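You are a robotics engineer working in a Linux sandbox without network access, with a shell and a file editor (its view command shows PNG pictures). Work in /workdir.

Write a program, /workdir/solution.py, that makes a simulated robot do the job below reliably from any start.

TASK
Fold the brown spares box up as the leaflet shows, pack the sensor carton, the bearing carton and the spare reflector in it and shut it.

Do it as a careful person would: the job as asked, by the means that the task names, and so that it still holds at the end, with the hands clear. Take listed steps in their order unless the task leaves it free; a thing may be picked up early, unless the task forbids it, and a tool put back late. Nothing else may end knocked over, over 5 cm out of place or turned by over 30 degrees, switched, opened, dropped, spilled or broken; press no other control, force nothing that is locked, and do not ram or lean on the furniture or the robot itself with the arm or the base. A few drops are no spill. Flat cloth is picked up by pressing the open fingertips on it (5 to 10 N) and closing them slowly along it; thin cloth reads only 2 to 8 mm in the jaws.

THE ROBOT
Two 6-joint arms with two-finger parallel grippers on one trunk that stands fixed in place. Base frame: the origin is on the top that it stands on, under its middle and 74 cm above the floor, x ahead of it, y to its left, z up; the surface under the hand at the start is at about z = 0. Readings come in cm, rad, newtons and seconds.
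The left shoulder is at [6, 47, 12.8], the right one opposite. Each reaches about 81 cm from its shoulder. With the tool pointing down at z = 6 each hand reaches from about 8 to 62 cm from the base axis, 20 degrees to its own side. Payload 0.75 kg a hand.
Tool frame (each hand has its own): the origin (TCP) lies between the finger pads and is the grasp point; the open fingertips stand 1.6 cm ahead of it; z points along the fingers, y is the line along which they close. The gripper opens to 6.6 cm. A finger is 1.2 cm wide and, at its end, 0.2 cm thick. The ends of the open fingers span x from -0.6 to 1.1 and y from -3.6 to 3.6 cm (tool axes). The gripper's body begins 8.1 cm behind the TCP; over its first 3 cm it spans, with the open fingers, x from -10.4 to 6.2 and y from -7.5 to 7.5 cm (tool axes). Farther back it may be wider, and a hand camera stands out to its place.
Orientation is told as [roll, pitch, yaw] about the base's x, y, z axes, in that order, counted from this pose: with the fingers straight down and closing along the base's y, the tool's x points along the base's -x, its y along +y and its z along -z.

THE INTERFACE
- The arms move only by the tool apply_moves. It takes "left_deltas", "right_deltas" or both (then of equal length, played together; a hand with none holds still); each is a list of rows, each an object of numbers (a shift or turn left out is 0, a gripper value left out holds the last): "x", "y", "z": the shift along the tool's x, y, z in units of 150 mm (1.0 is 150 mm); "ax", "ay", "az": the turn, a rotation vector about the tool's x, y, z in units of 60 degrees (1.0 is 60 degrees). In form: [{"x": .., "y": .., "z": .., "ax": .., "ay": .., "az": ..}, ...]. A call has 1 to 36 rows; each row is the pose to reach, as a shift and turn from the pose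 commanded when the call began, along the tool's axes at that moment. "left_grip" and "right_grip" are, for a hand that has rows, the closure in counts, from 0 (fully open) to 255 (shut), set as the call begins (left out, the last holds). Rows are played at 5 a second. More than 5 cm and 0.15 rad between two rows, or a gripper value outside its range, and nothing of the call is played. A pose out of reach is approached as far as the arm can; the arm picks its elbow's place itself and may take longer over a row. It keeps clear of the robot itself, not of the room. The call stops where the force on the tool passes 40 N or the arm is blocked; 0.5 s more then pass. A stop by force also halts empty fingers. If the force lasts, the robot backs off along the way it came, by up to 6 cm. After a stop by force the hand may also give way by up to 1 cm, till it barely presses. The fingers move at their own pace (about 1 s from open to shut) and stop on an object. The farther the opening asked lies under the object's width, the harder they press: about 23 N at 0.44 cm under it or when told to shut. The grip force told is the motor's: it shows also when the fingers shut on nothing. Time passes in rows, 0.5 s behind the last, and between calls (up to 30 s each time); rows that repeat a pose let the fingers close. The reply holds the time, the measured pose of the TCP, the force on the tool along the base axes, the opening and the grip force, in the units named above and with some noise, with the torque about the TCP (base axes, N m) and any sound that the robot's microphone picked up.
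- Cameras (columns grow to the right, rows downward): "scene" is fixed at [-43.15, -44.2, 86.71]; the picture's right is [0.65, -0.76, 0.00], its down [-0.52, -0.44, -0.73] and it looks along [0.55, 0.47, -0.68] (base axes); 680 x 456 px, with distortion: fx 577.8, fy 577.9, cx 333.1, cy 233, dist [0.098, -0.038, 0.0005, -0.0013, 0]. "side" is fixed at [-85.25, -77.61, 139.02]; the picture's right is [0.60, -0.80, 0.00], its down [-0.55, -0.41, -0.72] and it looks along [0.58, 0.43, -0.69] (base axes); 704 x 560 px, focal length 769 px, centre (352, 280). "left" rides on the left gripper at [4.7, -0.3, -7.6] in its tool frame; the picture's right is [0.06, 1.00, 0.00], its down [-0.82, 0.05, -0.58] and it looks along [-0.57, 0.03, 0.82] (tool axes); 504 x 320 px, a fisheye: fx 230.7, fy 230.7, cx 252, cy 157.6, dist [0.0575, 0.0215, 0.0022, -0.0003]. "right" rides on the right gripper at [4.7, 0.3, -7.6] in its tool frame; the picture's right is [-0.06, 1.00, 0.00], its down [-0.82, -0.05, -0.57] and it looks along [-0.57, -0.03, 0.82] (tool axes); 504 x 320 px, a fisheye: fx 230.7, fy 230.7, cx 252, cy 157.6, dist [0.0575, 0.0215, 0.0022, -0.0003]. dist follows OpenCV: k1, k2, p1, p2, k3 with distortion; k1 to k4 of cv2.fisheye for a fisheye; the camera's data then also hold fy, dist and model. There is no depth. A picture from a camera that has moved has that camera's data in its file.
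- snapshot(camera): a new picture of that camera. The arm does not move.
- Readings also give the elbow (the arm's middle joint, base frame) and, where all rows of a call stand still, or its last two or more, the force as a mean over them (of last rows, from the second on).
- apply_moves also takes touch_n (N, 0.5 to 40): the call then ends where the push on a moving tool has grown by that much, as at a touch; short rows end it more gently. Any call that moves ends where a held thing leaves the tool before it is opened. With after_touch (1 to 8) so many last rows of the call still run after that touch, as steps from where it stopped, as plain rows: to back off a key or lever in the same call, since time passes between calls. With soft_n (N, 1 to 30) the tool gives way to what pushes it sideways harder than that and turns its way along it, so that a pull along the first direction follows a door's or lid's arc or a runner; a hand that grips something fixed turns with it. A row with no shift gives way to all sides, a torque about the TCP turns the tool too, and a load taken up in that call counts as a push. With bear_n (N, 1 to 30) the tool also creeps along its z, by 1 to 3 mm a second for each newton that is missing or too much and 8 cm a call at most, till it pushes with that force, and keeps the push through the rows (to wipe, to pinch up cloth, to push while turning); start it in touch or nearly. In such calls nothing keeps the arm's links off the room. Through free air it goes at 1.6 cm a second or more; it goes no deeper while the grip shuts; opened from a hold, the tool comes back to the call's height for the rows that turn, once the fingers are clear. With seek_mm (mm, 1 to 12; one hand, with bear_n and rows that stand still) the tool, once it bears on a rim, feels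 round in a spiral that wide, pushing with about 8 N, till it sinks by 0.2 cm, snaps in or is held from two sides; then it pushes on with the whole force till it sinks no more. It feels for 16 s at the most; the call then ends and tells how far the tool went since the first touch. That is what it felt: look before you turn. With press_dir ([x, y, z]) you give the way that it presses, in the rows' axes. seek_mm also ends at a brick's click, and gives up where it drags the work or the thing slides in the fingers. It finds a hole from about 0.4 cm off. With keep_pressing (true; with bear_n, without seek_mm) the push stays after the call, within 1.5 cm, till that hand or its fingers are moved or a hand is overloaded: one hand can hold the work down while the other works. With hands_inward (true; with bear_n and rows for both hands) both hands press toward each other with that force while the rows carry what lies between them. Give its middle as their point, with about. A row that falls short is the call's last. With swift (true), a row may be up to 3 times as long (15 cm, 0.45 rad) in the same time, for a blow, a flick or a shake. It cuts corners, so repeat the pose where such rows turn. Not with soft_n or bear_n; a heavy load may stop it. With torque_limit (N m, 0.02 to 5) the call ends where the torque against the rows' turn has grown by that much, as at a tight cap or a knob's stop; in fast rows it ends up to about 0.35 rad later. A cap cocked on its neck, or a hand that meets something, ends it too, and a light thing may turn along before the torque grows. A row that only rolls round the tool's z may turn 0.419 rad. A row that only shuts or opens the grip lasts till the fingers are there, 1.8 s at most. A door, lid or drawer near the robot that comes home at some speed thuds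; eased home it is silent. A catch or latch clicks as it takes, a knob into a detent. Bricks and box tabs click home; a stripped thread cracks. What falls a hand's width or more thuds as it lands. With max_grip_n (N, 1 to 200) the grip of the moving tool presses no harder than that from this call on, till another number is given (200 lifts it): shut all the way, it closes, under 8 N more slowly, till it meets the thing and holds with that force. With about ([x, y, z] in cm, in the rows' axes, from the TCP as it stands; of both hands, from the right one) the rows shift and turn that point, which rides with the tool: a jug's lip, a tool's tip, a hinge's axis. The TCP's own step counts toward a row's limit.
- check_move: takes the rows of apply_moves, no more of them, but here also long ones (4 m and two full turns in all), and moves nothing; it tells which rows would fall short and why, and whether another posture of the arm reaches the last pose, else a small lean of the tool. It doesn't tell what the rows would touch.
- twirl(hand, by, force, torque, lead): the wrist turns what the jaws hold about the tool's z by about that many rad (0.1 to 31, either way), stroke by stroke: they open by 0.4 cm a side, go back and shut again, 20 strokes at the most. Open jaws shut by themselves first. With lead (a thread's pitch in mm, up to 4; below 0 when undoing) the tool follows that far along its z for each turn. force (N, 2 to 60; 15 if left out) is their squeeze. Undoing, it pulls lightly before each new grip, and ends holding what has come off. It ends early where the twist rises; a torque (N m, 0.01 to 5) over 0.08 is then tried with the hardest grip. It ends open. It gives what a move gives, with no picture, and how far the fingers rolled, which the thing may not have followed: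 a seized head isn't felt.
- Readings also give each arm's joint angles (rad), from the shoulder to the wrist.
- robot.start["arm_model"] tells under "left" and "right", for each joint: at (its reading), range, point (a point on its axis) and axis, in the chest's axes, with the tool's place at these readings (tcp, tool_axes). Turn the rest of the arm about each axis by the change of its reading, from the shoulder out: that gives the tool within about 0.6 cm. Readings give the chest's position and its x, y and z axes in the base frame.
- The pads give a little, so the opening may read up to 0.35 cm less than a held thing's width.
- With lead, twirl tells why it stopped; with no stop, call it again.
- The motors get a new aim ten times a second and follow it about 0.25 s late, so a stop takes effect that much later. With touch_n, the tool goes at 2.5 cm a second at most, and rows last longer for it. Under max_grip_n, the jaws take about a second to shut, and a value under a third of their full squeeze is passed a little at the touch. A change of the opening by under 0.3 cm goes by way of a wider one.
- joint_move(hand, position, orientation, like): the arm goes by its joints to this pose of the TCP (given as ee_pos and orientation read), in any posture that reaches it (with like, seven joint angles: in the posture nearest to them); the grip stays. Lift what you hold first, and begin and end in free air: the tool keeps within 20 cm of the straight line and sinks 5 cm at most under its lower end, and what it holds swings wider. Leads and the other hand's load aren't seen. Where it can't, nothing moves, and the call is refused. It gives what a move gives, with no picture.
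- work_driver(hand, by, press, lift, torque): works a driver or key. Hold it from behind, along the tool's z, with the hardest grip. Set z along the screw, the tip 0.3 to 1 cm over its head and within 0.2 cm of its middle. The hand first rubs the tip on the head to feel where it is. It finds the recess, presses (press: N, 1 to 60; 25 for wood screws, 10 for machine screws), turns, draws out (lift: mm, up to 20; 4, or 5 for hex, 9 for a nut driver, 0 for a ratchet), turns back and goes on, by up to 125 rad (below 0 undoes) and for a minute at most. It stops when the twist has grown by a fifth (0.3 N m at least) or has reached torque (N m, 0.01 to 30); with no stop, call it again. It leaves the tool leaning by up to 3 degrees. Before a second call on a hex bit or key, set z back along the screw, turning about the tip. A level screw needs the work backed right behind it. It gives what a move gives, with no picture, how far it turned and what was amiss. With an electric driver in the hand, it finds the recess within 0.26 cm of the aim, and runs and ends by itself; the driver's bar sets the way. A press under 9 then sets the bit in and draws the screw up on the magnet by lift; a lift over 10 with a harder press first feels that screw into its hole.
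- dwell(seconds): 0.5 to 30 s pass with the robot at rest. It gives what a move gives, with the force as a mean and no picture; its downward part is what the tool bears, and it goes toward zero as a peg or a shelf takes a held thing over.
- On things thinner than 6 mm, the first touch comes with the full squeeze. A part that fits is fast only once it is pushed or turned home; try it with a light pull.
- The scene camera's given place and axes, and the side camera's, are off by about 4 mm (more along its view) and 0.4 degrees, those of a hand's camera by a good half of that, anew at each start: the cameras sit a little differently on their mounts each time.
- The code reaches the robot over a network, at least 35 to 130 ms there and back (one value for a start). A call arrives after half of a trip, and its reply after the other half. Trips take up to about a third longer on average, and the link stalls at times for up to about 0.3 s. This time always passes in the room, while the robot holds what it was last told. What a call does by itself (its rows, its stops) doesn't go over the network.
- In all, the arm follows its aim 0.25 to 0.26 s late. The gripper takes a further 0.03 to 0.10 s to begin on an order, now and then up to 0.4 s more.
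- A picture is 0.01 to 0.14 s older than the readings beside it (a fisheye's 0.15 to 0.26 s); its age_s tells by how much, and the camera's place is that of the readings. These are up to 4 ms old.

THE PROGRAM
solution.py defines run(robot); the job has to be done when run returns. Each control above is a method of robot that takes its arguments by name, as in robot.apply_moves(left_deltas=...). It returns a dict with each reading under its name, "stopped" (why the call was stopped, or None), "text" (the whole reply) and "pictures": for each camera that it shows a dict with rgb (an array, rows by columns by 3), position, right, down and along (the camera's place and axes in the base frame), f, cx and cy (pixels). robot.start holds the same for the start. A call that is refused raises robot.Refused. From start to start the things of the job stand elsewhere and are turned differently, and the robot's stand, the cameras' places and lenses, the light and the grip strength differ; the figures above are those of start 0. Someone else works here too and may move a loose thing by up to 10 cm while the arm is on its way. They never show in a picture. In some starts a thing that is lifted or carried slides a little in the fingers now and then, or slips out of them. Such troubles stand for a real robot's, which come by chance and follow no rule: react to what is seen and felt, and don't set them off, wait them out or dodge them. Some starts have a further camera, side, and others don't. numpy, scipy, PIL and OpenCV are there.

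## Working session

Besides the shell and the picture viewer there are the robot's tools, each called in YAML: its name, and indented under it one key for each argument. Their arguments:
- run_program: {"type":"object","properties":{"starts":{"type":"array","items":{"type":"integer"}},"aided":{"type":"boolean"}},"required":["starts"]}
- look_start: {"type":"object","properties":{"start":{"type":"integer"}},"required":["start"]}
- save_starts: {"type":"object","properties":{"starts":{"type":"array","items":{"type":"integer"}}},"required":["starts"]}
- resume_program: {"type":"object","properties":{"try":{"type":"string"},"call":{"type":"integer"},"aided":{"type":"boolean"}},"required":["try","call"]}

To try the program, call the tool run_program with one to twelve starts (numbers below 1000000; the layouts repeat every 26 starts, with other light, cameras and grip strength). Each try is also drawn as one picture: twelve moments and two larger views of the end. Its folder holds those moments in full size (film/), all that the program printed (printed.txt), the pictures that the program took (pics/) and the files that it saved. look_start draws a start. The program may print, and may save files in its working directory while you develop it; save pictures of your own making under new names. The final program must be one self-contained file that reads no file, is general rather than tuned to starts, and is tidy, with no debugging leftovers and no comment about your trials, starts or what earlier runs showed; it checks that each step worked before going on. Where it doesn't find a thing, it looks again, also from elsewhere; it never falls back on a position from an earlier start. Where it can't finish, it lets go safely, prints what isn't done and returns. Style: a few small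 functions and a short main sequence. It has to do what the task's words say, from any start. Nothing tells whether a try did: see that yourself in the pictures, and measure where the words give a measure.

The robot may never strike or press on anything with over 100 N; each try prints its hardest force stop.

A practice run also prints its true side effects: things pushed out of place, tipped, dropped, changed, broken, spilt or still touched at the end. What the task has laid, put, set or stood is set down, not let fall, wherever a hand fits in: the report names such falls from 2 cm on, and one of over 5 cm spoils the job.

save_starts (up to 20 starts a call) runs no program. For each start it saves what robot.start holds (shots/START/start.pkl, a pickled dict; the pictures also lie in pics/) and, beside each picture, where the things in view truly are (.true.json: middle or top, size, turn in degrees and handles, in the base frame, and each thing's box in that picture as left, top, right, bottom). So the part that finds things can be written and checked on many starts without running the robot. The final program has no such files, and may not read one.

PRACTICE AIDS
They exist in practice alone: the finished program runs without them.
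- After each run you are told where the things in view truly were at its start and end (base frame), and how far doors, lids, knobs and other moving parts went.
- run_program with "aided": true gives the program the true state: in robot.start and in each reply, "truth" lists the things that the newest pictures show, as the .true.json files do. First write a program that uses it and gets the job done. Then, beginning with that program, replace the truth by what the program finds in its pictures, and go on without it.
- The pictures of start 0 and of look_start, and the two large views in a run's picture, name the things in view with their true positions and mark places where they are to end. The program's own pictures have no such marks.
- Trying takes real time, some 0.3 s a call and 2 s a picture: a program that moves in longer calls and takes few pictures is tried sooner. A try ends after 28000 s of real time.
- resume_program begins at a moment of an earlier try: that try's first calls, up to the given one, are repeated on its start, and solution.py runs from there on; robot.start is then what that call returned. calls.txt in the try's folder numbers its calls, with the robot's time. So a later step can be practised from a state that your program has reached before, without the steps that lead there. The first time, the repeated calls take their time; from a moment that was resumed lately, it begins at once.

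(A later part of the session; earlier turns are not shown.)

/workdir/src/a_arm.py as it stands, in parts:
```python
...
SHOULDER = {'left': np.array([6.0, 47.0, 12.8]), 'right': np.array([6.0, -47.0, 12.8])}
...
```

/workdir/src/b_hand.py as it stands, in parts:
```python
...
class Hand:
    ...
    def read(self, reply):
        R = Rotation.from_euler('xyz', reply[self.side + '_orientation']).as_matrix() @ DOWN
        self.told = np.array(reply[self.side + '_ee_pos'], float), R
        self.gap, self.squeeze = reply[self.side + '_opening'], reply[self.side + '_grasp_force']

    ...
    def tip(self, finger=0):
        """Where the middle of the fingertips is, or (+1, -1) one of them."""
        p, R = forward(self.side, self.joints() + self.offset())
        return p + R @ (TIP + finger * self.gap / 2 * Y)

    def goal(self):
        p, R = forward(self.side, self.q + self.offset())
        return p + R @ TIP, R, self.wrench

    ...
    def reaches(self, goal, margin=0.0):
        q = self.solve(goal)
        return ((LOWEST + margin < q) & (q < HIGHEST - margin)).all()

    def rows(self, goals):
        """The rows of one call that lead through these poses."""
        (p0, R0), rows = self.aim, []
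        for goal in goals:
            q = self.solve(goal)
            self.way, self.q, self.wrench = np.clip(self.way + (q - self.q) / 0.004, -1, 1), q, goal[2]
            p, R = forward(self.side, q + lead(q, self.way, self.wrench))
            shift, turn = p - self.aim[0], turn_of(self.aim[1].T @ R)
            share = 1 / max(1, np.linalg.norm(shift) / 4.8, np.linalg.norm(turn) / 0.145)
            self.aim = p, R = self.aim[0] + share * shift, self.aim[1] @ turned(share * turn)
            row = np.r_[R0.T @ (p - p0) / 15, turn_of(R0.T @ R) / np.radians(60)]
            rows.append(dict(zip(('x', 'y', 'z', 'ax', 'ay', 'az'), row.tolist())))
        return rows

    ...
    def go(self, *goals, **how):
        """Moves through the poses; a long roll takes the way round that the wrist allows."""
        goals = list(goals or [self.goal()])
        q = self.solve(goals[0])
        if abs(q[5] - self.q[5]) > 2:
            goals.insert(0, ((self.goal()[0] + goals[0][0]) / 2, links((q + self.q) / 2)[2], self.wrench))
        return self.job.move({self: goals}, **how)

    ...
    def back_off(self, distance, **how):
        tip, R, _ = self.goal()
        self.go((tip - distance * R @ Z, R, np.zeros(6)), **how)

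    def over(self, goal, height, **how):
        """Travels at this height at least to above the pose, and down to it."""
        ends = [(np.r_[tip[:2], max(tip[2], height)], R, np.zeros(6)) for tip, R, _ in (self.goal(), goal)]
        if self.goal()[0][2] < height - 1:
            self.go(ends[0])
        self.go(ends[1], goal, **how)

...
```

```bash
cd /workdir; cat src/e_fold.py src/f_pack.py src/g_main.py src/z_dev.py
```

```text
# ---------------------------------------------------------------------------------------------- getting ready
# Work places (x, y, yaw) at which both arms reach the part of the box that is being worked on.

FLAT_PLACE, EAR_PLACE, FRONT_PLACE = (16.5, -17.5, 0), (20.2, -16.8, 0), (18, -13, 0)
LID_PLACE, PACK_PLACE = (17, 1, 0), (19.5, -6.5, 0)
SIDES, WINGS = [('side', 1), ('side', -1)], [('wing', 1), ('wing', -1)]
EARS = [('front ear', 1), ('back ear', 1), ('back ear', -1), ('front ear', -1)]
ANY_ANGLE = np.arange(0, 101, 4)


def find_blank(job):
    """Finds the flat blank with the scene camera, or else with the help of the right hand's camera."""
    belief, pictures = job.belief, [job.picture()]
    belief.state[:3] = FLAT_PLACE
    for y in (-28, -12, None):
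        state, spread = belief.state.copy(), belief.spread.copy()
        belief.search(pictures, np.arange(-180, 180, 5))
        belief.doubt(slice(0, 3), [1.5, 1.5, 5])
        agree, share = belief.fit(pictures)
        if agree > 50 and share > 0.75:
            return
        belief.state, belief.spread = state, spread
        if y:
            pictures = [job.view(job.right, pose([18, y, 24], rz(90)), 20), job.picture()]
    raise Failed('the blank was not found')


def calibrate(job, views):
    """Learns the joint offsets and camera mounts from pictures of the blank, which must lie still meanwhile."""
    find_blank(job)
    belief = job.belief
    state, spread = belief.state.copy(), belief.spread.copy()
    shares = []
    for hand in job.right, job.left:
        pictures = [job.view(hand, goal) for goal in views[hand.side]]
        hand.park()
        if not belief.state[MOUNT[hand.side]].any():
            any(belief.seat_camera(picture) for picture in pictures)
        shares += [belief.fit([picture], (40, 28, 16, 8, 4, 3))[1] for picture in pictures]
    scene = job.picture()
    found, _, _, wrong = find_edges(scene, belief.camera(scene), belief.state, 2)
    if min(shares) > 0.65 and wrong < 0.2 * len(found):
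        return True
    belief.state, belief.spread = state, spread


def is_at(job, place, within=(1.2, 1.2, 4)):
    return (np.abs(job.place() - place) < within).all()


def slide_blank(job):
    """Slides the flat blank to its work place under a fingertip of each hand."""
    job.left.park()
    job.look(job.right, np.array([2, -2, 15]), rz(90))
    if is_at(job, FLAT_PLACE):
        return True
    start, end = job.place(), np.array(FLAT_PLACE)
    front = min(([-6, 16], [0, 16], [6, 16], [11, 11]), key=lambda p: np.linalg.norm(job.at([*p, 0])[0] - [20, 5, 0]))
    back = max(([0, -7], [6, -7]), key=lambda p: -abs(job.at([*p, 0])[0][0] - 19))
    spots = {job.left: np.r_[front, CARD], job.right: np.r_[back, CARD]}
    lean = {job.right: rx(5), job.left: next((rx(-a) for a in (5, 12, 20) if all(
        job.left.reaches(pose(job.at(spots[job.left] + 8 * Z, place=p)[0], rx(-a)), 0.15) for p in (start, end))), rx(-28))}

    def on(hand, share, height=0, force=0):
        here, ahead = (job.at(spots[hand], place=start + s * (end - start))[0] for s in (share, share + 0.01))
        pull = (ahead - here) / (np.linalg.norm(ahead - here) + 1e-3) * (share > 0)
        return pose(here + height * Z, lean[hand], push=force * (0.4 * pull - Z))

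    job.right.go(on(job.right, 0, 8), gap=0)
    job.left.go(on(job.left, 0, 8), gap=0)
    job.move({hand: [on(hand, 0, 1)] for hand in spots})
    job.move({hand: [on(hand, 0, 0, 1), on(hand, 0, 0, 5)] for hand in spots}, step=0.4)
    job.move({hand: [on(hand, share, 0, 5) for share in np.linspace(0.1, 1, 10)] for hand in spots}, step=0.7)
    job.move({hand: [on(hand, 1, 0), on(hand, 1, 8)] for hand in spots})
    job.belief.state[:3] = end


# ---------------------------------------------------------------------------------------------- folding

def look_at_floor(job, unsure=()):
    job.look(job.right, np.array([0, -3, 15]), rz(90), dict.fromkeys(unsure, ANY_ANGLE))


def look_at_lid(job, unsure=()):
    job.look(job.right, np.array([0, -23, 13]), rz(90), dict.fromkeys(unsure, ANY_ANGLE))


def hold_down(job, hand, spot, R, force):
    """Presses the shut fingertips on a spot of the box."""
    hand.over(job.at(spot + Z, R), spot[2] + 9, gap=0)
    hand.go(job.at(spot, R, push=-2 * Z), job.at(spot, R, push=-force * Z), step=0.4)


class Pinch:
    """The right hand astride a crease on the bench: its inner finger holds the card down, the outer one folds."""

    def __init__(self, job, fold, inset):
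        _, self.out, crease, outline = PANELS[fold]
        self.job, self.hand, self.inner = job, job.right, -1 if self.out[0] < 0 else 1
        self.length = (np.array(outline) @ self.out[:2]).max() - crease
        self.foot, self.level = (crease - inset) * self.out - 22 * Y * (fold in WINGS) + CARD * Z, 0

    def pose(self, roll, gap, down=0.0, inward=0.0, shift=0):
        R = rz(np.degrees(np.arctan2(self.out[1], self.out[0]))) @ ry(self.level - roll) @ rz(90 * self.inner)
        return self.job.at(self.foot + shift, R, self.inner * gap / 2, -down * Z - inward * self.out)

    def finger(self, which):
        return self.job.in_box(self.hand.tip(which * self.inner))

    def seat(self, gap):
        """Feels for the bench with the outer finger, then presses the inner one on the card beside it."""
        hand, beyond = self.hand, gap * self.out - CARD * Z
        hand.go(*(self.pose(-7, -gap, shift=beyond + height * Z) for height in (7, 1)), gap=gap, squeeze=9)
        hand.settle()
        hand.go(self.pose(-7, -gap, 3, shift=beyond), step=0.4)
        bench = self.finger(-1)[2]
        self.foot[2] = bench + CARD
        hand.go(self.pose(0, gap, shift=0.3 * Z), self.pose(0, gap), self.pose(0, gap, 12), step=0.3)
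        self.foot = self.finger(1)
        for gain in 1, 0.7:
            self.level += gain * np.degrees((self.finger(-1)[2] - bench) / gap)
            hand.go(self.pose(0, gap, 12), turn=0.02)

    def stroke(self, rest, give, squeeze, roll, wide):
        """Nips the flap that stands at the angle rest and rolls it up. Tells whether it stayed in the jaws."""
        hand, clamp = self.hand, rest > 33
        gap = 0.8 if clamp else self.length * cos(rest) + 0.6
        least = max(gap - give, 0)
        hand.go(*(self.pose(0, g, 12) for g in np.linspace(wide, gap, int((wide - gap) / 1.2) + 3)),
                *[self.pose(0, gap, 12, 3)] * 3, gap=least, squeeze=squeeze)
        gap = hand.gap
        if gap < least + 0.1:
            return False
        hand.go(*(self.pose(a, gap, 12, 3) for a in np.r_[0, np.linspace(0, roll, 8)]), turn=0.06)
        self.job.wait(8 if clamp else 4)
        gap = hand.gap
        if gap < least + 0.1:
            return False
        if clamp:
            hand.go(*(self.pose(a, gap, 8) for a in np.linspace(roll, 0, 6)))
            roll = 0
        hand.go(*(self.pose(roll, g, 6) for g in np.linspace(gap, wide, int((wide - gap) / 1.2) + 2)), gap=wide, squeeze=squeeze)
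        hand.go(*(self.pose(a, wide, 6) for a in np.linspace(roll, 0, 4)[1:]), self.pose(0, wide, 0 if clamp else 12))
        return True

    def leave(self, wide):
        tip, R, _ = self.hand.goal()
        self.hand.go(*[(tip + 0.5 * Z, R, np.zeros(6))] * 3, self.pose(0, wide, shift=7 * Z - self.out), gap=wide)


def fold_up(job, fold):
    """Folds up a panel that lies on the bench, in ever larger strokes, since it springs back after each."""
    (look_at_floor if fold in SIDES else look_at_lid)(job, [fold])
    if job.angle(fold) > 64:
        return True
    pinch = Pinch(job, fold, 1.0)
    wide = min(OPEN, pinch.length + 2)
    pinch.seat(wide)
    for rest, give, squeeze, roll in (0, 1, 9, 13), (5, 2, 9, 44), (23, 2, 14, 44), (39, 1, 20, 42 if fold in WINGS else 50):
        if job.angle(fold) < {0: 14, 5: 18, 23: 34, 39: 90}[rest] and not pinch.stroke(rest, give, squeeze, roll, wide):
            break
    else:
        job.expect({fold: 76})
    pinch.leave(wide)


def sharpen_wing(job, fold):
    """Bends a raised wing far over, so that it springs back to upright."""
    look_at_lid(job, [fold])
    pinch, hand, roll = Pinch(job, fold, 4.0), job.right, 40
    hand.go(pinch.pose(0, OPEN, shift=7 * Z), pinch.pose(0, OPEN, shift=0.6 * Z), gap=OPEN)
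    hand.settle()
    hand.go(pinch.pose(0, OPEN, 3), pinch.pose(0, OPEN, 19), step=0.3)
    pinch.foot[2] = pinch.finger(1)[2]
    hand.go(*(pinch.pose(0, gap, 19) for gap in (5.6, 4.5, 4.5)),
            *(pinch.pose(a, 4.5, 19, 2) for a in np.linspace(0, roll, 8)), gap=4.5)
    for gap in np.linspace(4.5, 2.45, 6)[1:]:
        hand.go(*[pinch.pose(roll, gap, 19, 3.5)] * 3, gap=gap)
    job.wait(8)
    bent = hand.squeeze > 2
    for gap, share in zip(np.linspace(2.45, OPEN, 6)[1:], (1, 1, 0.8, 0.5, 0)):
        hand.go(pinch.pose(share * roll, gap, 8), gap=gap)
    hand.go(pinch.pose(0, OPEN, shift=0.5 * Z), pinch.pose(0, OPEN, shift=7 * Z))
    job.expect({fold: 84})
    look_at_lid(job, [fold])
    return bent and job.angle(fold) > 78


def carry(job, place):
    """Slides the box to a work place by its far side."""
    if not is_at(job, place):
        grip, R = np.array([8.9, 0, 2.8]), ry(6) @ rz(90)
        job.right.over(job.at(grip, R), 9, gap=3.5)
        job.right.grip(0)
        job.right.go(job.at(grip, R, place=place), step=1, turn=0.05)
        job.belief.state[:3] = place
        job.right.grip(3.5)
        look_at_floor(job)
    return is_at(job, place)


def fold_ear(job, fold):
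    """Clamps an ear and twists it inward, while the left hand holds the blank down."""
    look_at_floor(job, [fold])
    if job.angle(fold) > 64:
        return True
    hand, sx, sy = job.right, fold[1], PANELS[fold][1][1]
    spot = np.array([7 if fold == EARS[-1] else -6.5, 16.5, 0.4])
    if np.linalg.norm(job.in_box(job.left.tip()) - spot) > 3:
        hand.go(job.at([0, -8, 14], rz(60)))
        hold_down(job, job.left, spot, rx(-30), 10)

    def on(angle, height=0, down=1):
        tip = [sx * (8.65 - 3.5 * sin(angle)), sy * (7.8 + 3.5 * cos(angle)), 2.6 + height]
        return job.at(tip, rz(sx * sy * (angle - 90)), push=-down * Z)

    if sx * sy > 0:
        hand.go(job.at([0, -2, 11], rz(0)))
    hand.go(on(job.angle(fold), 5, 0), on(job.angle(fold), 0, 0), gap=4)
    hand.grip(0)
    if hand.gap < 0.1:
        raise Failed('the ear was missed')
    hand.go(*(on(angle) for angle in np.linspace(job.angle(fold), 150, 16)))
    job.wait(8)
    hand.go(*(on(angle) for angle in np.linspace(150, 88, 5)))
    hand.go(*[on(88, 0, 0)] * 3, on(88, 6, 0), gap=3)
    job.expect({fold: 88})


def tipped(job, grip, crease, angle, down=0.0, place=None):
    """The pose of a hand that holds the box at grip, when the box is tipped about a crease of its floor."""
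    hinge = np.array([0, crease, CARD / 2])
    return job.at(hinge + rx(angle) @ (grip - hinge), rx(angle), push=-down * min(1, 0.3 + abs(angle) / 15) * Z, place=place)


def crease_front(job):
    """Breaks the front wall's crease by tipping the box forward onto it."""
    job.left.park()
    look_at_floor(job, ['front'])
    if job.angle('front') > 15:
        return True
    hand, grip = job.right, np.array([-5.15, 7.8, 2.6])
    hand.over(job.at(grip), 9, gap=3)
    hand.grip(0)
    hand.go(*(tipped(job, grip, 8.15, angle, 5) for angle in np.linspace(0, -45, 10)))
    job.wait(8)
    hand.go(*(tipped(job, grip, 8.15, angle, 3) for angle in np.linspace(-40, 0, 9)))
    hand.go(*[job.at(grip)] * 3, job.at(grip + 7 * Z), gap=3)
    job.expect({'front': 23})


def spoke(angle):
    """The direction that rises by this angle from the box's +y."""
    return np.array([0, cos(angle), sin(angle)])


def roll_front(job):
    """Raises the front wall, rolls its top and the inner wall over the ears and squeezes them together."""
    hand, clicks = job.left, job.clicks
    job.right.over(job.at([0, -12, 12], rx(28) @ rz(90)), 12)
    job.look(hand, np.array([0, 20, 16]), rx(-10) @ rz(-90), {'front': ANY_ANGLE})
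    hand.go(job.at([0, 24, 14], rx(-28)), gap=0)
    hold_down(job, job.right, np.array([0, -3.8, 0.4]), rx(28) @ rz(90), 12)

    def finger(tip, lean, gap, push=(0, 0, 0)):
        return job.at(tip, rx(-lean), -gap / 2, push)

    foot, top, rim = np.array([[0, 8.15, 0.15], [0, 8.1, 4.95], [0, 7.45, 4.95]])
    hand.go(finger([0, 19.3, 7], 28, 0), finger([0, 17.5, 2.6], 28, 0))
    hand.go(*(finger(foot + 8.6 * spoke(a), 28, 0, 2 * spoke(a + 90) - cos(a) * spoke(a))
              for a in np.linspace(18, 85, 8)), step=0.8)
    job.expect({'front': 50})
    hand.go(*(finger(foot + 8.7 * spoke(88), 28, gap, -2 * Y) for gap in (0, 1.2, 2.3, 2.3)), gap=2.3)
    hand.go(*(finger(top + 4 * spoke(a), 28, 2.3, 5 * spoke(a + 90) - Y) for a in (100, 115, 130, 142, 154)), step=0.5)
    hand.go(*(finger(top + 1.7 * spoke(a) + 0.15 * Z, 28, -2.3, -force * Z - 2 * Y)
              for a, force in ((158, 10), (168, 13), (180, 16)) for _ in range(6)), step=0.5)
    job.right.go(job.at([0, -5, 9], rx(28) @ rz(90)), job.at([0, -15, 15], rx(10) @ rz(90)))
    job.wait(5)
    hand.go(*[finger(top - 1.7 * Y + 0.15 * Z, 2, -2.3, -15 * Z - Y)] * 3)
    hand.go(finger(top + 3.9 * spoke(164), 2, 2.3, -5 * Z - Y), step=0.3)
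    hand.go(*(finger(top + 3.9 * spoke(164), 2, gap, -5 * Z - Y) for gap in (3.4, 4.4, 5.2, 5.2)), gap=5.2)
    for angles in (175, 190), (200, 210), (220, 230), (240, 250):
        gaps = [1.1 - 3.3 * cos(a) + 0.6 * (a < 195) for a in angles]
        hand.go(*(finger(rim + 3.3 * spoke(a), 4, gap, -5 * Z) for a, gap in zip(angles, gaps)), step=0.4, gap=gaps[-1])
    hand.go(*(finger([0, 8.3 - gap, 1.4], 2, gap, -3 * Z) for gap in (1.6, 1.2, 1.1, 1.1)), gap=0)
    for _ in range(10):
        job.wait(3)
        if hand.gap < 0.92:
            break
    job.wait(8)
    hand.go(*[job.at([0, 7.9, 1.6], rx(-2))] * 3, job.at([0, 7.9, 7], rx(-2)), gap=2.5)
    job.expect({'front': 90, 'top': 80, 'inner': 100, **dict.fromkeys(SIDES + EARS, 89)})
    hand.go(job.at([0, 7.6, 7], rx(-10) @ rz(-90)), gap=0)
    hand.settle()
    for force in 3, 8, 14:
        if job.clicks < clicks + 2:
            hand.go(*[job.at([0, 7.6, 5.1], rx(-10) @ rz(-90), push=-force * Z)] * 5, step=0.4)
    hand.go(job.at([0, 8, 10], rx(-10) @ rz(-90)))
    hand.park()
    return job.clicks >= clicks + 2


FRONT_GRIP = np.array([0, 7.8, 2.2])


def grip_front(job):
    """Takes the finished front wall in the right hand."""
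    hand, angle = job.right, job.angle('floor')
    hand.go(tipped(job, FRONT_GRIP + 7 * Z, -8.15, angle), tipped(job, FRONT_GRIP, -8.15, angle), gap=4)
    hand.grip(0, rows=5)
    if not 0.5 < hand.gap < 1.4:
        raise Failed('the front wall was missed')


def fold_back(job):
    """Folds the back wall by standing the box on it, and leaves the box propped up with its lid on the bench."""
    hand = job.right
    job.left.park()
    look_at_floor(job)
    grip_front(job)
    hand.go(*(tipped(job, FRONT_GRIP, -8.15, angle, 4) for angle in np.linspace(job.angle('floor'), 30, 6)))
    hand.go(tipped(job, FRONT_GRIP, -8.15, 30, 1), tipped(job, FRONT_GRIP, -8.15, 30, 1, LID_PLACE), step=1)
    job.belief.state[:3] = LID_PLACE
    job.expect({'floor': 36, 'back': 0})
    hand.go(*(tipped(job, FRONT_GRIP, -8.15, angle, 4) for angle in np.linspace(30, 94, 8)))
    job.wait(8)
    hand.go(*(tipped(job, FRONT_GRIP, -8.15, angle, 1) for angle in (80, 65, 52, 42)))
    hand.grip(4)
    hand.back_off(6)
    hand.go(job.at([0, -20, 17], rz(90)))
    job.left.go(job.at([0, 16, 7], rx(-28)), job.at([0, 6.1, 4.5], rx(-28)), gap=0)
    look_at_lid(job, ['floor'])
    return job.angle('floor') > 22


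def set_upright(job):
    """Stands the box on its floor at the packing place."""
    hand = job.right
    look_at_lid(job)
    hand.go(job.at([0, -15, 20], rx(15) @ rz(45)))
    job.left.go(job.at([0, 20, 10], rx(-28)))
    job.left.park()
    grip_front(job)
    hand.go(*(tipped(job, FRONT_GRIP, -8.15, angle, 0, PACK_PLACE) for angle in np.linspace(job.angle('floor'), 0, 4)), step=1)
    job.belief.state[:3] = PACK_PLACE
    job.expect({'floor': 0, 'back': 35})
    hand.grip(4)
    look_at_floor(job, ['back'])
    return True


def shut_lid(job):
    """Swings the lid over with the right hand while the left one steadies the box and then tucks the flap in."""
    left, right, lean = job.left, job.right, rx(28) @ rz(90)
    foot, hinge = np.array([[0, -8.15, 0.15], [0, -8.15, 4.95]])

    def on_lid(angle):
        return job.at(hinge + 8 * spoke(90 - angle) + 0.5 * spoke(180 - angle), lean, push=3 * spoke(-angle))

    left.park()
    look_at_floor(job, ['back'])
    right.go(job.at([0, -12, 24], rz(90)), job.at([0, -22, 24], rz(90)), gap=0)
    hold_down(job, left, np.array([0, 7.9, 5.05]), rx(-30), 7)
    right.go(*(job.at([0, -27, z], rx(10) @ rz(90)) for z in (20, 9)))
    right.go(*(job.at(foot + 20.8 * spoke(180 - a) - 2.5 * Z, rx(a / 3.2) @ rz(90)) for a in (40, 50, 60, 70, 80, 88)),
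             job.at(hinge + 8 * Z - 0.7 * Y, lean), step=1)
    right.go(*(on_lid(a) for a in range(10, 51, 10)), step=0.5)
    left.go(job.at([0, 11, 8], rx(-30)), step=1)
    right.go(*(on_lid(a) for a in (60, 70, 74)), step=0.5)
    left.go(*(job.at([0, y, 7.2], rx(-30)) for y in (8.5, 7.6, 6.8, 6.8)), step=0.4)
    right.go(on_lid(80), on_lid(84), step=0.3)
    left.go(job.at([0, 10, 8], rx(-30)), step=0.4)
    right.go(on_lid(88), on_lid(91), job.at(hinge + 8 * Y + 0.3 * Z, lean, push=-5 * Z), step=0.3)
    job.wait(8)
    right.go(job.at([0, 0, 7], lean), step=0.4)
    job.expect({'back': 89, 'lid': 90, 'flap': 89, **dict.fromkeys(WINGS, 89)})
    left.park()
    look_at_floor(job, ['lid'])
    return job.angle('lid') > 84


SPARES = {}
# ---------------------------------------------------------------------------------------------- the job

FIRST_VIEWS = {'right': [pose([17, -22, 15], rz(90)), pose([14, -16, 15], rz(10))],
               'left': [pose([18, 2, 15], rx(-10) @ rz(-90)), pose([16, -3, 15], rx(-22) @ rz(-10))]}
MORE_VIEWS = {'right': [pose([22, -18, 14], rz(165)), pose([23, -14, 6], ry(-30) @ rz(90)),
                        pose([11, -22, 6], ry(30) @ rz(90)), pose([22, -14, 12], rz(-60))],
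              'left': [pose([22, -2, 12], rx(-10) @ rz(-165)), pose([16, -7, 7], rx(-5) @ rz(-30)),
                       pose([15, -2, 8], rx(-28))]}


def let_go(job):
    """Opens the hands, draws them back and parks them."""
    for hand in job.left, job.right:
        for retreat in (lambda: hand.back_off(0.6), lambda: hand.grip(min(hand.gap + 1.5, OPEN) * (hand.gap > 0.1)),
                        lambda: hand.back_off(6), hand.settle, hand.park):
            try:
                retreat()
            except (Failed, job.robot.Refused):
                continue


def persist(job, step, *arguments):
    """Repeats a step till it finds its work done, and tells whether it came to that."""
    for _ in range(7):
        try:
            if step(job, *arguments):
                return True
        except (Failed, job.robot.Refused):
            let_go(job)
    return False


def clear_hands(job):
    job.left.park()
    job.right.park()
    return True


STEPS = [('finding the blank', clear_hands), ('finding the blank', calibrate, FIRST_VIEWS),
         ('placing the blank', slide_blank), ('placing the blank', calibrate, MORE_VIEWS),
         ('the sides', fold_up, SIDES[0]), ('the sides', carry, EAR_PLACE),
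         ('the sides', fold_up, SIDES[1]), ('the ears', carry, EAR_PLACE),
         *(('the ears', fold_ear, ear) for ear in EARS),
         ('the front wall', crease_front), ('the front wall', carry, FRONT_PLACE), ('the front wall', roll_front),
         ('the back wall', fold_back),
         *(('the wings', step, wing) for wing in WINGS for step in (fold_up, sharpen_wing)),
         ('the flap', fold_up, 'flap'), ('packing', set_upright),
         *((f'packing the {name}', pack, name) for name in SPARES),
         ('shutting the lid', shut_lid), ('clearing the hands', clear_hands)]


def run(robot):
    job = Job(robot)
    for i, (_, *step) in enumerate(STEPS):
        if not persist(job, *step):
            let_go(job)
            print('Not done:', ', '.join(dict.fromkeys(name for name, *_ in STEPS[i:])))
            return


# ======== development add-on
import pickle, sys, time, traceback
np.set_printoptions(precision=2, suppress=True, linewidth=250)
_log = open('log.txt', 'w'); _dat = open('dat.pkl', 'wb'); _lk = open('looks.pkl', 'wb')
def LOG(*a): print(*a, file=_log, flush=True)
SH = {'left side': ('S+', ('side', 1)), 'right side': ('S-', ('side', -1)), 'left front ear': ('FE+', ('front ear', 1)), 'right front ear': ('FE-', ('front ear', -1)), 'left back ear': ('BE+', ('back ear', 1)), 'right back ear': ('BE-', ('back ear', -1)), 'front wall': ('FW', 'front'), 'wall top': ('WT', 'top'), 'inner wall': ('IW', 'inner'), 'back wall': ('BW', 'back'), 'lid': ('LID', 'lid'), 'left lid wing': ('W+', ('wing', 1)), 'right lid wing': ('W-', ('wing', -1)), 'lid flap': ('FL', 'flap')}
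class D: calls = 0; T = {}; shown = {}; box = None; job = None; items = {}
def note(rep):
    for t in rep.get('truth') or []:
        if t['name'][17:] in SH and 'now' in t: D.T[SH[t['name'][17:]][0]] = t['now']
        elif t['name'] == 'brown spares box':
            yaw = t['yaw'] % 360 - 180; D.T['t'] = t['tilt']; D.box = np.r_[t['centre'][:2] + (rz(yaw) @ Y)[:2] * 8.15 * (1 - cos(t['tilt'])) * (1 if D.T.get('FW', 0) > 80 else -1), yaw]
        elif t['name'] in ('sensor carton', 'bearing carton', 'spare reflector'): D.items[t['name']] = (*t['centre'], t['yaw'], t['tilt'])
class Proxy:
    def __init__(s, r): s.r, s.start, s.Refused = r, r.start, r.Refused; note(r.start)
    def __getattr__(s, n):
        def f(**k):
            fr = [x for x in traceback.extract_stack()[:-1] if x.name not in ('go', 'move', 'wait', 'over', 'grip', 'back_off', '<lambda>', '<listcomp>')][-1]
            try: rep = getattr(s.r, n)(**k)
            except s.Refused as e: LOG('!! REFUSED', fr.name, fr.lineno, e); raise
            D.calls += 1; note(rep); D.at = f'{fr.name}:{fr.lineno}'
            if n == 'apply_moves': D.hands = [h for h in ('left', 'right') if h + '_deltas' in k]
            return rep
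        return f
_take = Job.take
def take(s, rep):
    _take(s, rep); o = []
    for h in getattr(D, 'hands', []):
        a = getattr(s, h); B = rz(-s.place()[2]); f = lambda v, n=1: ','.join(f'{x:.{n}f}' for x in v)
        o.append(f"{h[0]} {f(s.in_box(a.tip()))} e{f(B @ (a.tip() - a.goal()[0]))} F{f(B @ rep[h + '_force'], 0)} w{a.gap:.2f}/{a.squeeze:.0f}")
    if D.box is not None and np.abs((D.box - D.shown.get('box', 0)) / [.25, .25, 1.5]).max() > 1: o.append('box ' + ','.join(f'{x:.1f}' for x in D.box)); D.shown['box'] = D.box
    for k, v in D.T.items():
        if abs(v - D.shown.get(k, 0)) > 1.6: o.append(f'{k}={v:.0f}'); D.shown[k] = v
    for k, v in D.items.items():
        if np.abs((np.array(v) - D.shown.get(k, 0)) / [.3, .3, .3, 4, 4]).max() > 1: o.append(f'{k[:3]}{v}'.replace(' ', '')); D.shown[k] = np.array(v)
    LOG(' ', D.calls, D.at, *o)
    for l in rep['text'].split('\n'):
        if l and not l.startswith(('time_s', 'left_', 'right_', 'chest', 'left joints', 'right joints', 'stops so')): LOG('!!', D.calls, D.at, l[:130])
    return rep
Job.take = take
_pic = Job.picture
def pic(s, hand=None):
    p = _pic(s, hand); p['call'] = D.calls; p['way'] = hand.way.copy() if hand else None; p['true'] = (D.box, dict(D.T), dict(D.items))
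    pickle.dump(('pic', {k: cv2.imencode('.png', v)[1] if k == 'rgb' else v for k, v in p.items() if k != 'kinds'}, s.belief.state.copy()), _lk); _lk.flush()
    return p
Job.picture = pic
_fit = Belief.fit
def fit(s, pictures, *a):
    D.fit = r = _fit(s, pictures, *a)
    if sys._getframe(1).f_code.co_name != 'track': LOG('C', pictures[0]['name'], r[0], round(r[1], 2), s.state[:3] - (0 if D.box is None else D.box), (s.state[OFFSET.get(pictures[0]['name'], SLACK)] * 1000).round(), (s.state[SLACK] * 1000).round())
    return r
Belief.fit = fit
_track = Belief.track
def track(s, pictures, unsure):
    pickle.dump(('track', [p['call'] for p in pictures], unsure, s.state.copy(), s.spread.copy()), _lk); _lk.flush()
    ok = _track(s, pictures, unsure); T = dict(D.T); T['BW'] = T.get('BW', 0) - T.get('t', 0)
    LOG('V', D.calls, 'ok' if ok else 'LOST', D.fit[0], round(D.fit[1], 2), s.state[:3].round(1), '' if D.box is None else (s.state[:3] - D.box).round(1), *(f'{n}={s.state[FOLD[k]]:.0f}' + (f'/{T.get(n, 0):.0f}' if D.T else '') for n, k in [*SH.values(), ('t', 'floor')] if k in unsure or D.T and abs(s.state[FOLD[k]] - T.get(n, 0)) > 4))
    return ok
Belief.track = track
_init = Failed.__init__
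def finit(s, *a): LOG('!! FAILED', D.calls, *[str(x)[:60] for x in a], [f'{x.name}:{x.lineno}' for x in traceback.extract_stack()[-5:-1]]); _init(s, *a)
Failed.__init__ = finit
def run(robot):
    D.job = job = Job(Proxy(robot)); first = 0
    if RESUME:
        first, D.calls, job.belief.state, job.belief.spread, hands, extra, D.T = pickle.loads(RESUME); job.__dict__.update(extra); D.shown = dict(D.T)
        for h, d in zip((job.left, job.right), hands): h.__dict__.update(d)
    if 'experiment' in globals(): return experiment(job)
    for i, (name, *step) in list(enumerate(STEPS + [('end', lambda job: True)]))[first:]:
        pickle.dump((i, D.calls, job.belief.state, job.belief.spread, [{k: v for k, v in h.__dict__.items() if k != 'job'} for h in (job.left, job.right)], {k: v for k, v in job.__dict__.items() if k not in ('robot', 'belief', 'left', 'right')}, D.T), _dat); _dat.flush()
        LOG('#', i, D.calls, step[0].__name__, str(step[1:])[:20], time.strftime('%H:%M:%S'))
        if i >= UNTIL: return
        if not persist(job, *step):
            LOG('## GAVE UP'); let_go(job); print('Not done:', name); return
```

```bash
cd /workdir; cat L C; ./L '053_*'
```

```text
#!/bin/bash
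# L RUNGLOB [regex] : summary lines of logs (default: everything but per-call lines)
for d in /workdir/runs/$1; do echo "== $(basename $d)"; grep -E "${2:-^[^ ]}" $d/log.txt | cut -c1-${W:-170} | tail -${N:-70}; done
#!/bin/bash
# C RUNGLOB FROM TO : log lines between two calls
awk -v a=$2 -v b=$3 '/^  /{n=$1} n>=a&&n<=b' /workdir/runs/$1/log.txt | cut -c1-${W:-170} | head -${N:-90}
== 053_start0
# 0 0 clear_hands [] 20:07:25
# 1 2 calibrate [{'right': [(array([ 20:07:27
C scene 222 1.0 [0.01 0.44 0.34] [0. 0. 0. 0. 0. 0.] [0. 0. 0. 0. 0. 0.]
C right 125 0.98 [-0.09  0.3   0.25] [ 10.  13.  -4.   4.   2. -22.] [ 0.  0. -0.  0.  0. -1.]
C right 142 0.93 [-0.23  0.05  0.21] [  4.   6.  -1.   7.  13. -28.] [-1. -1.  0. -2.  2.  0.]
C left 157 0.9 [-0.14 -0.17  0.14] [  1. -12.   7. -71. -21.  -8.] [ 0. -0.  0. -1. -0. -0.]
C left 138 1.0 [-0.02 -0.14 -0.02] [ 11. -13.   6. -71. -19.   2.] [ 3. -1. -1.  4. -1. -1.]
# 2 20 slide_blank [] 20:07:52
V 24 ok 302 0.99 [19.6 -9.7  5.1] [ 0.1 -0.1  0.1]
V 37 ok 278 1.0 [ 17.2 -17.1   0.9] [ 0.1 -0.1 -0.1]
# 3 37 calibrate [{'right': [(array([ 20:08:23
C scene 179 1.0 [ 0.13 -0.13 -0.05] [0. 0. 0. 0. 0. 0.] [0. 0. 0. 0. 0. 0.]
C right 78 0.98 [ 0.13 -0.06 -0.  ] [-10.   6.  -1.   4.  12. -41.] [-2. -0.  0. -3.  0.  1.]
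C right 57 1.0 [ 0.12 -0.15 -0.01] [-11.   3.   1.   4.  13. -43.] [-1. -1. -1. -2.  0.  0.]
C right 76 1.0 [ 0.1  -0.21  0.  ] [-12.   1.   3.   4.  13. -42.] [-0. -0.  0.  3.  1.  3.]
C right 116 0.82 [ 0.14 -0.21  0.04] [-12.   2.   2.   2.  14. -42.] [-1.  0.  1. -3.  2.  2.]
C left 159 1.0 [ 0.23 -0.27 -0.11] [ 16. -10.   3. -75. -16.   8.] [-1. -1.  1. -3.  2.  0.]
C left 108 0.93 [ 0.27 -0.29 -0.18] [ 19.  -9.   2. -79. -15.  11.] [ 0. -1. -0. -4. -0. -4.]
C left 85 0.81 [ 0.27 -0.3  -0.19] [ 20.  -9.   1. -80. -16.  11.] [ 2. -1. -1. -0. -1. -3.]
# 4 64 fold_up [('side', 1)] 20:09:03
V 68 ok 275 1.0 [ 17.3 -17.3   0.7] [ 0.2 -0.3 -0.3] S+=0/0
V 100 ok 266 0.99 [ 16.4 -17.3  -1.8] [ 0.2 -0.3  0.2] S+=78/76
# 5 100 carry [(20.2, -16.8, 0)] 20:10:38
V 109 ok 268 0.98 [ 20.4 -17.   -0.2] [ 0.2 -0.3 -0.2]
# 6 109 fold_up [('side', -1)] 20:10:48
V 113 ok 272 0.98 [ 20.4 -17.   -0.1] [ 0.2 -0.3 -0.1] S-=1/0
V 145 ok 272 0.95 [ 20.9 -17.    0. ] [ 0.2 -0.4  0. ] S-=78/77
# 7 145 carry [(20.2, -16.8, 0)] 20:12:24
# 8 145 fold_ear [('front ear', 1)] 20:12:24
== 053_start6
# 0 0 clear_hands [] 20:07:26
# 1 3 calibrate [{'right': [(array([ 20:07:31
C scene 172 0.97 [ 0.32 -0.06  0.89] [0. 0. 0. 0. 0. 0.] [0. 0. 0. 0. 0. 0.]
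C right 93 0.99 [-0.27 -0.19  0.6 ] [  5.   9.  -4. -53.  52. -39.] [ 0.  0. -0. -1.  1. -1.]
C right 92 1.0 [-0.44 -0.29  0.53] [ -1.   7.  -0. -48.  55. -47.] [-0.  0.  0. -1.  1. -1.]
C left 157 0.99 [-0.17 -0.03  0.47] [ -7.  16. -11.  27.  14. -74.] [-0.  0. -0.  1.  0. -2.]
C left 64 1.0 [-0.1   0.    0.43] [ -4.  16. -12.  29.  15. -73.] [ 1. -0. -1.  1. -1. -2.]
# 2 21 slide_blank [] 20:07:55
V 25 ok 244 0.98 [ 11.2 -23.1  36.5] [-0.1 -0.1  0.5]
!! FAILED 31 a pose is out of reach ['park:187', 'over:182', 'go:168', 'move:484']
!! FAILED 34 a pose is out of reach ['park:187', 'over:182', 'go:168', 'move:484']
!! FAILED 39 a pose is out of reach ['park:187', 'over:182', 'go:168', 'move:484']
!! FAILED 41 a pose is out of reach ['<lambda>:940', 'back_off:176', 'go:168', 'move:484']
!! FAILED 41 a pose is out of reach ['park:187', 'over:182', 'go:168', 'move:484']
!! FAILED 45 a pose is out of reach ['park:187', 'over:182', 'go:168', 'move:484']
!! FAILED 47 a pose is out of reach ['<lambda>:940', 'back_off:176', 'go:168', 'move:484']
!! FAILED 47 a pose is out of reach ['park:187', 'over:182', 'go:168', 'move:484']
!! FAILED 51 a pose is out of reach ['park:187', 'over:182', 'go:168', 'move:484']
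!! FAILED 51 a pose is out of reach ['<lambda>:939', 'back_off:176', 'go:168', 'move:484']
!! FAILED 52 a pose is out of reach ['<lambda>:940', 'back_off:176', 'go:168', 'move:484']
!! FAILED 52 a pose is out of reach ['park:187', 'over:182', 'go:168', 'move:484']
!! FAILED 56 a pose is out of reach ['park:187', 'over:182', 'go:168', 'move:484']
!! FAILED 56 a pose is out of reach ['<lambda>:939', 'back_off:176', 'go:168', 'move:484']
!! FAILED 57 a pose is out of reach ['<lambda>:940', 'back_off:176', 'go:168', 'move:484']
!! FAILED 57 a pose is out of reach ['park:187', 'over:182', 'go:168', 'move:484']
!! FAILED 61 a pose is out of reach ['park:187', 'over:182', 'go:168', 'move:484']
!! FAILED 61 a pose is out of reach ['<lambda>:939', 'back_off:176', 'go:168', 'move:484']
!! FAILED 62 a pose is out of reach ['<lambda>:940', 'back_off:176', 'go:168', 'move:484']
!! FAILED 62 a pose is out of reach ['park:187', 'over:182', 'go:168', 'move:484']
## GAVE UP
!! FAILED 66 a pose is out of reach ['<lambda>:939', 'back_off:176', 'go:168', 'move:484']
!! FAILED 67 a pose is out of reach ['<lambda>:940', 'back_off:176', 'go:168', 'move:484']
!! FAILED 67 a pose is out of reach ['park:187', 'over:182', 'go:168', 'move:484']
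```

```bash
cd /workdir; python3 - <<'E'
import re
p='src/b_hand.py'; s=open(p).read()
s=s.replace('''    def rows(self, goals):''','''    def near(self, tip, R):
        """The free pose at tip, drawn toward the middle of the arm's range as far as it takes to reach it."""
        out = (tip - SHOULDER[self.side]) * [1, 1, 0]
        pull = out * (35 / np.linalg.norm(out) - 1)
        goals = [(tip + share * pull, R, np.zeros(6)) for share in np.linspace(0, 1, 30)]
        return next((goal for goal in goals if self.reaches(goal, 0.02)), goals[0])

    def rows(self, goals):''')
s=s.replace('''        self.go((tip - distance * R @ Z, R, np.zeros(6)), **how)''','''        self.go(self.near(tip - distance * R @ Z, R), **how)''')
s=s.replace('''ends = [(np.r_[tip[:2], max(tip[2], height)], R, np.zeros(6)) for tip, R, _ in (self.goal(), goal)]''','''ends = [self.near(np.r_[tip[:2], max(tip[2], height)], R) for tip, R, _ in (self.goal(), goal)]''')
open(p,'w').write(s)
E
./mk 16
```

```text
(no output)
```

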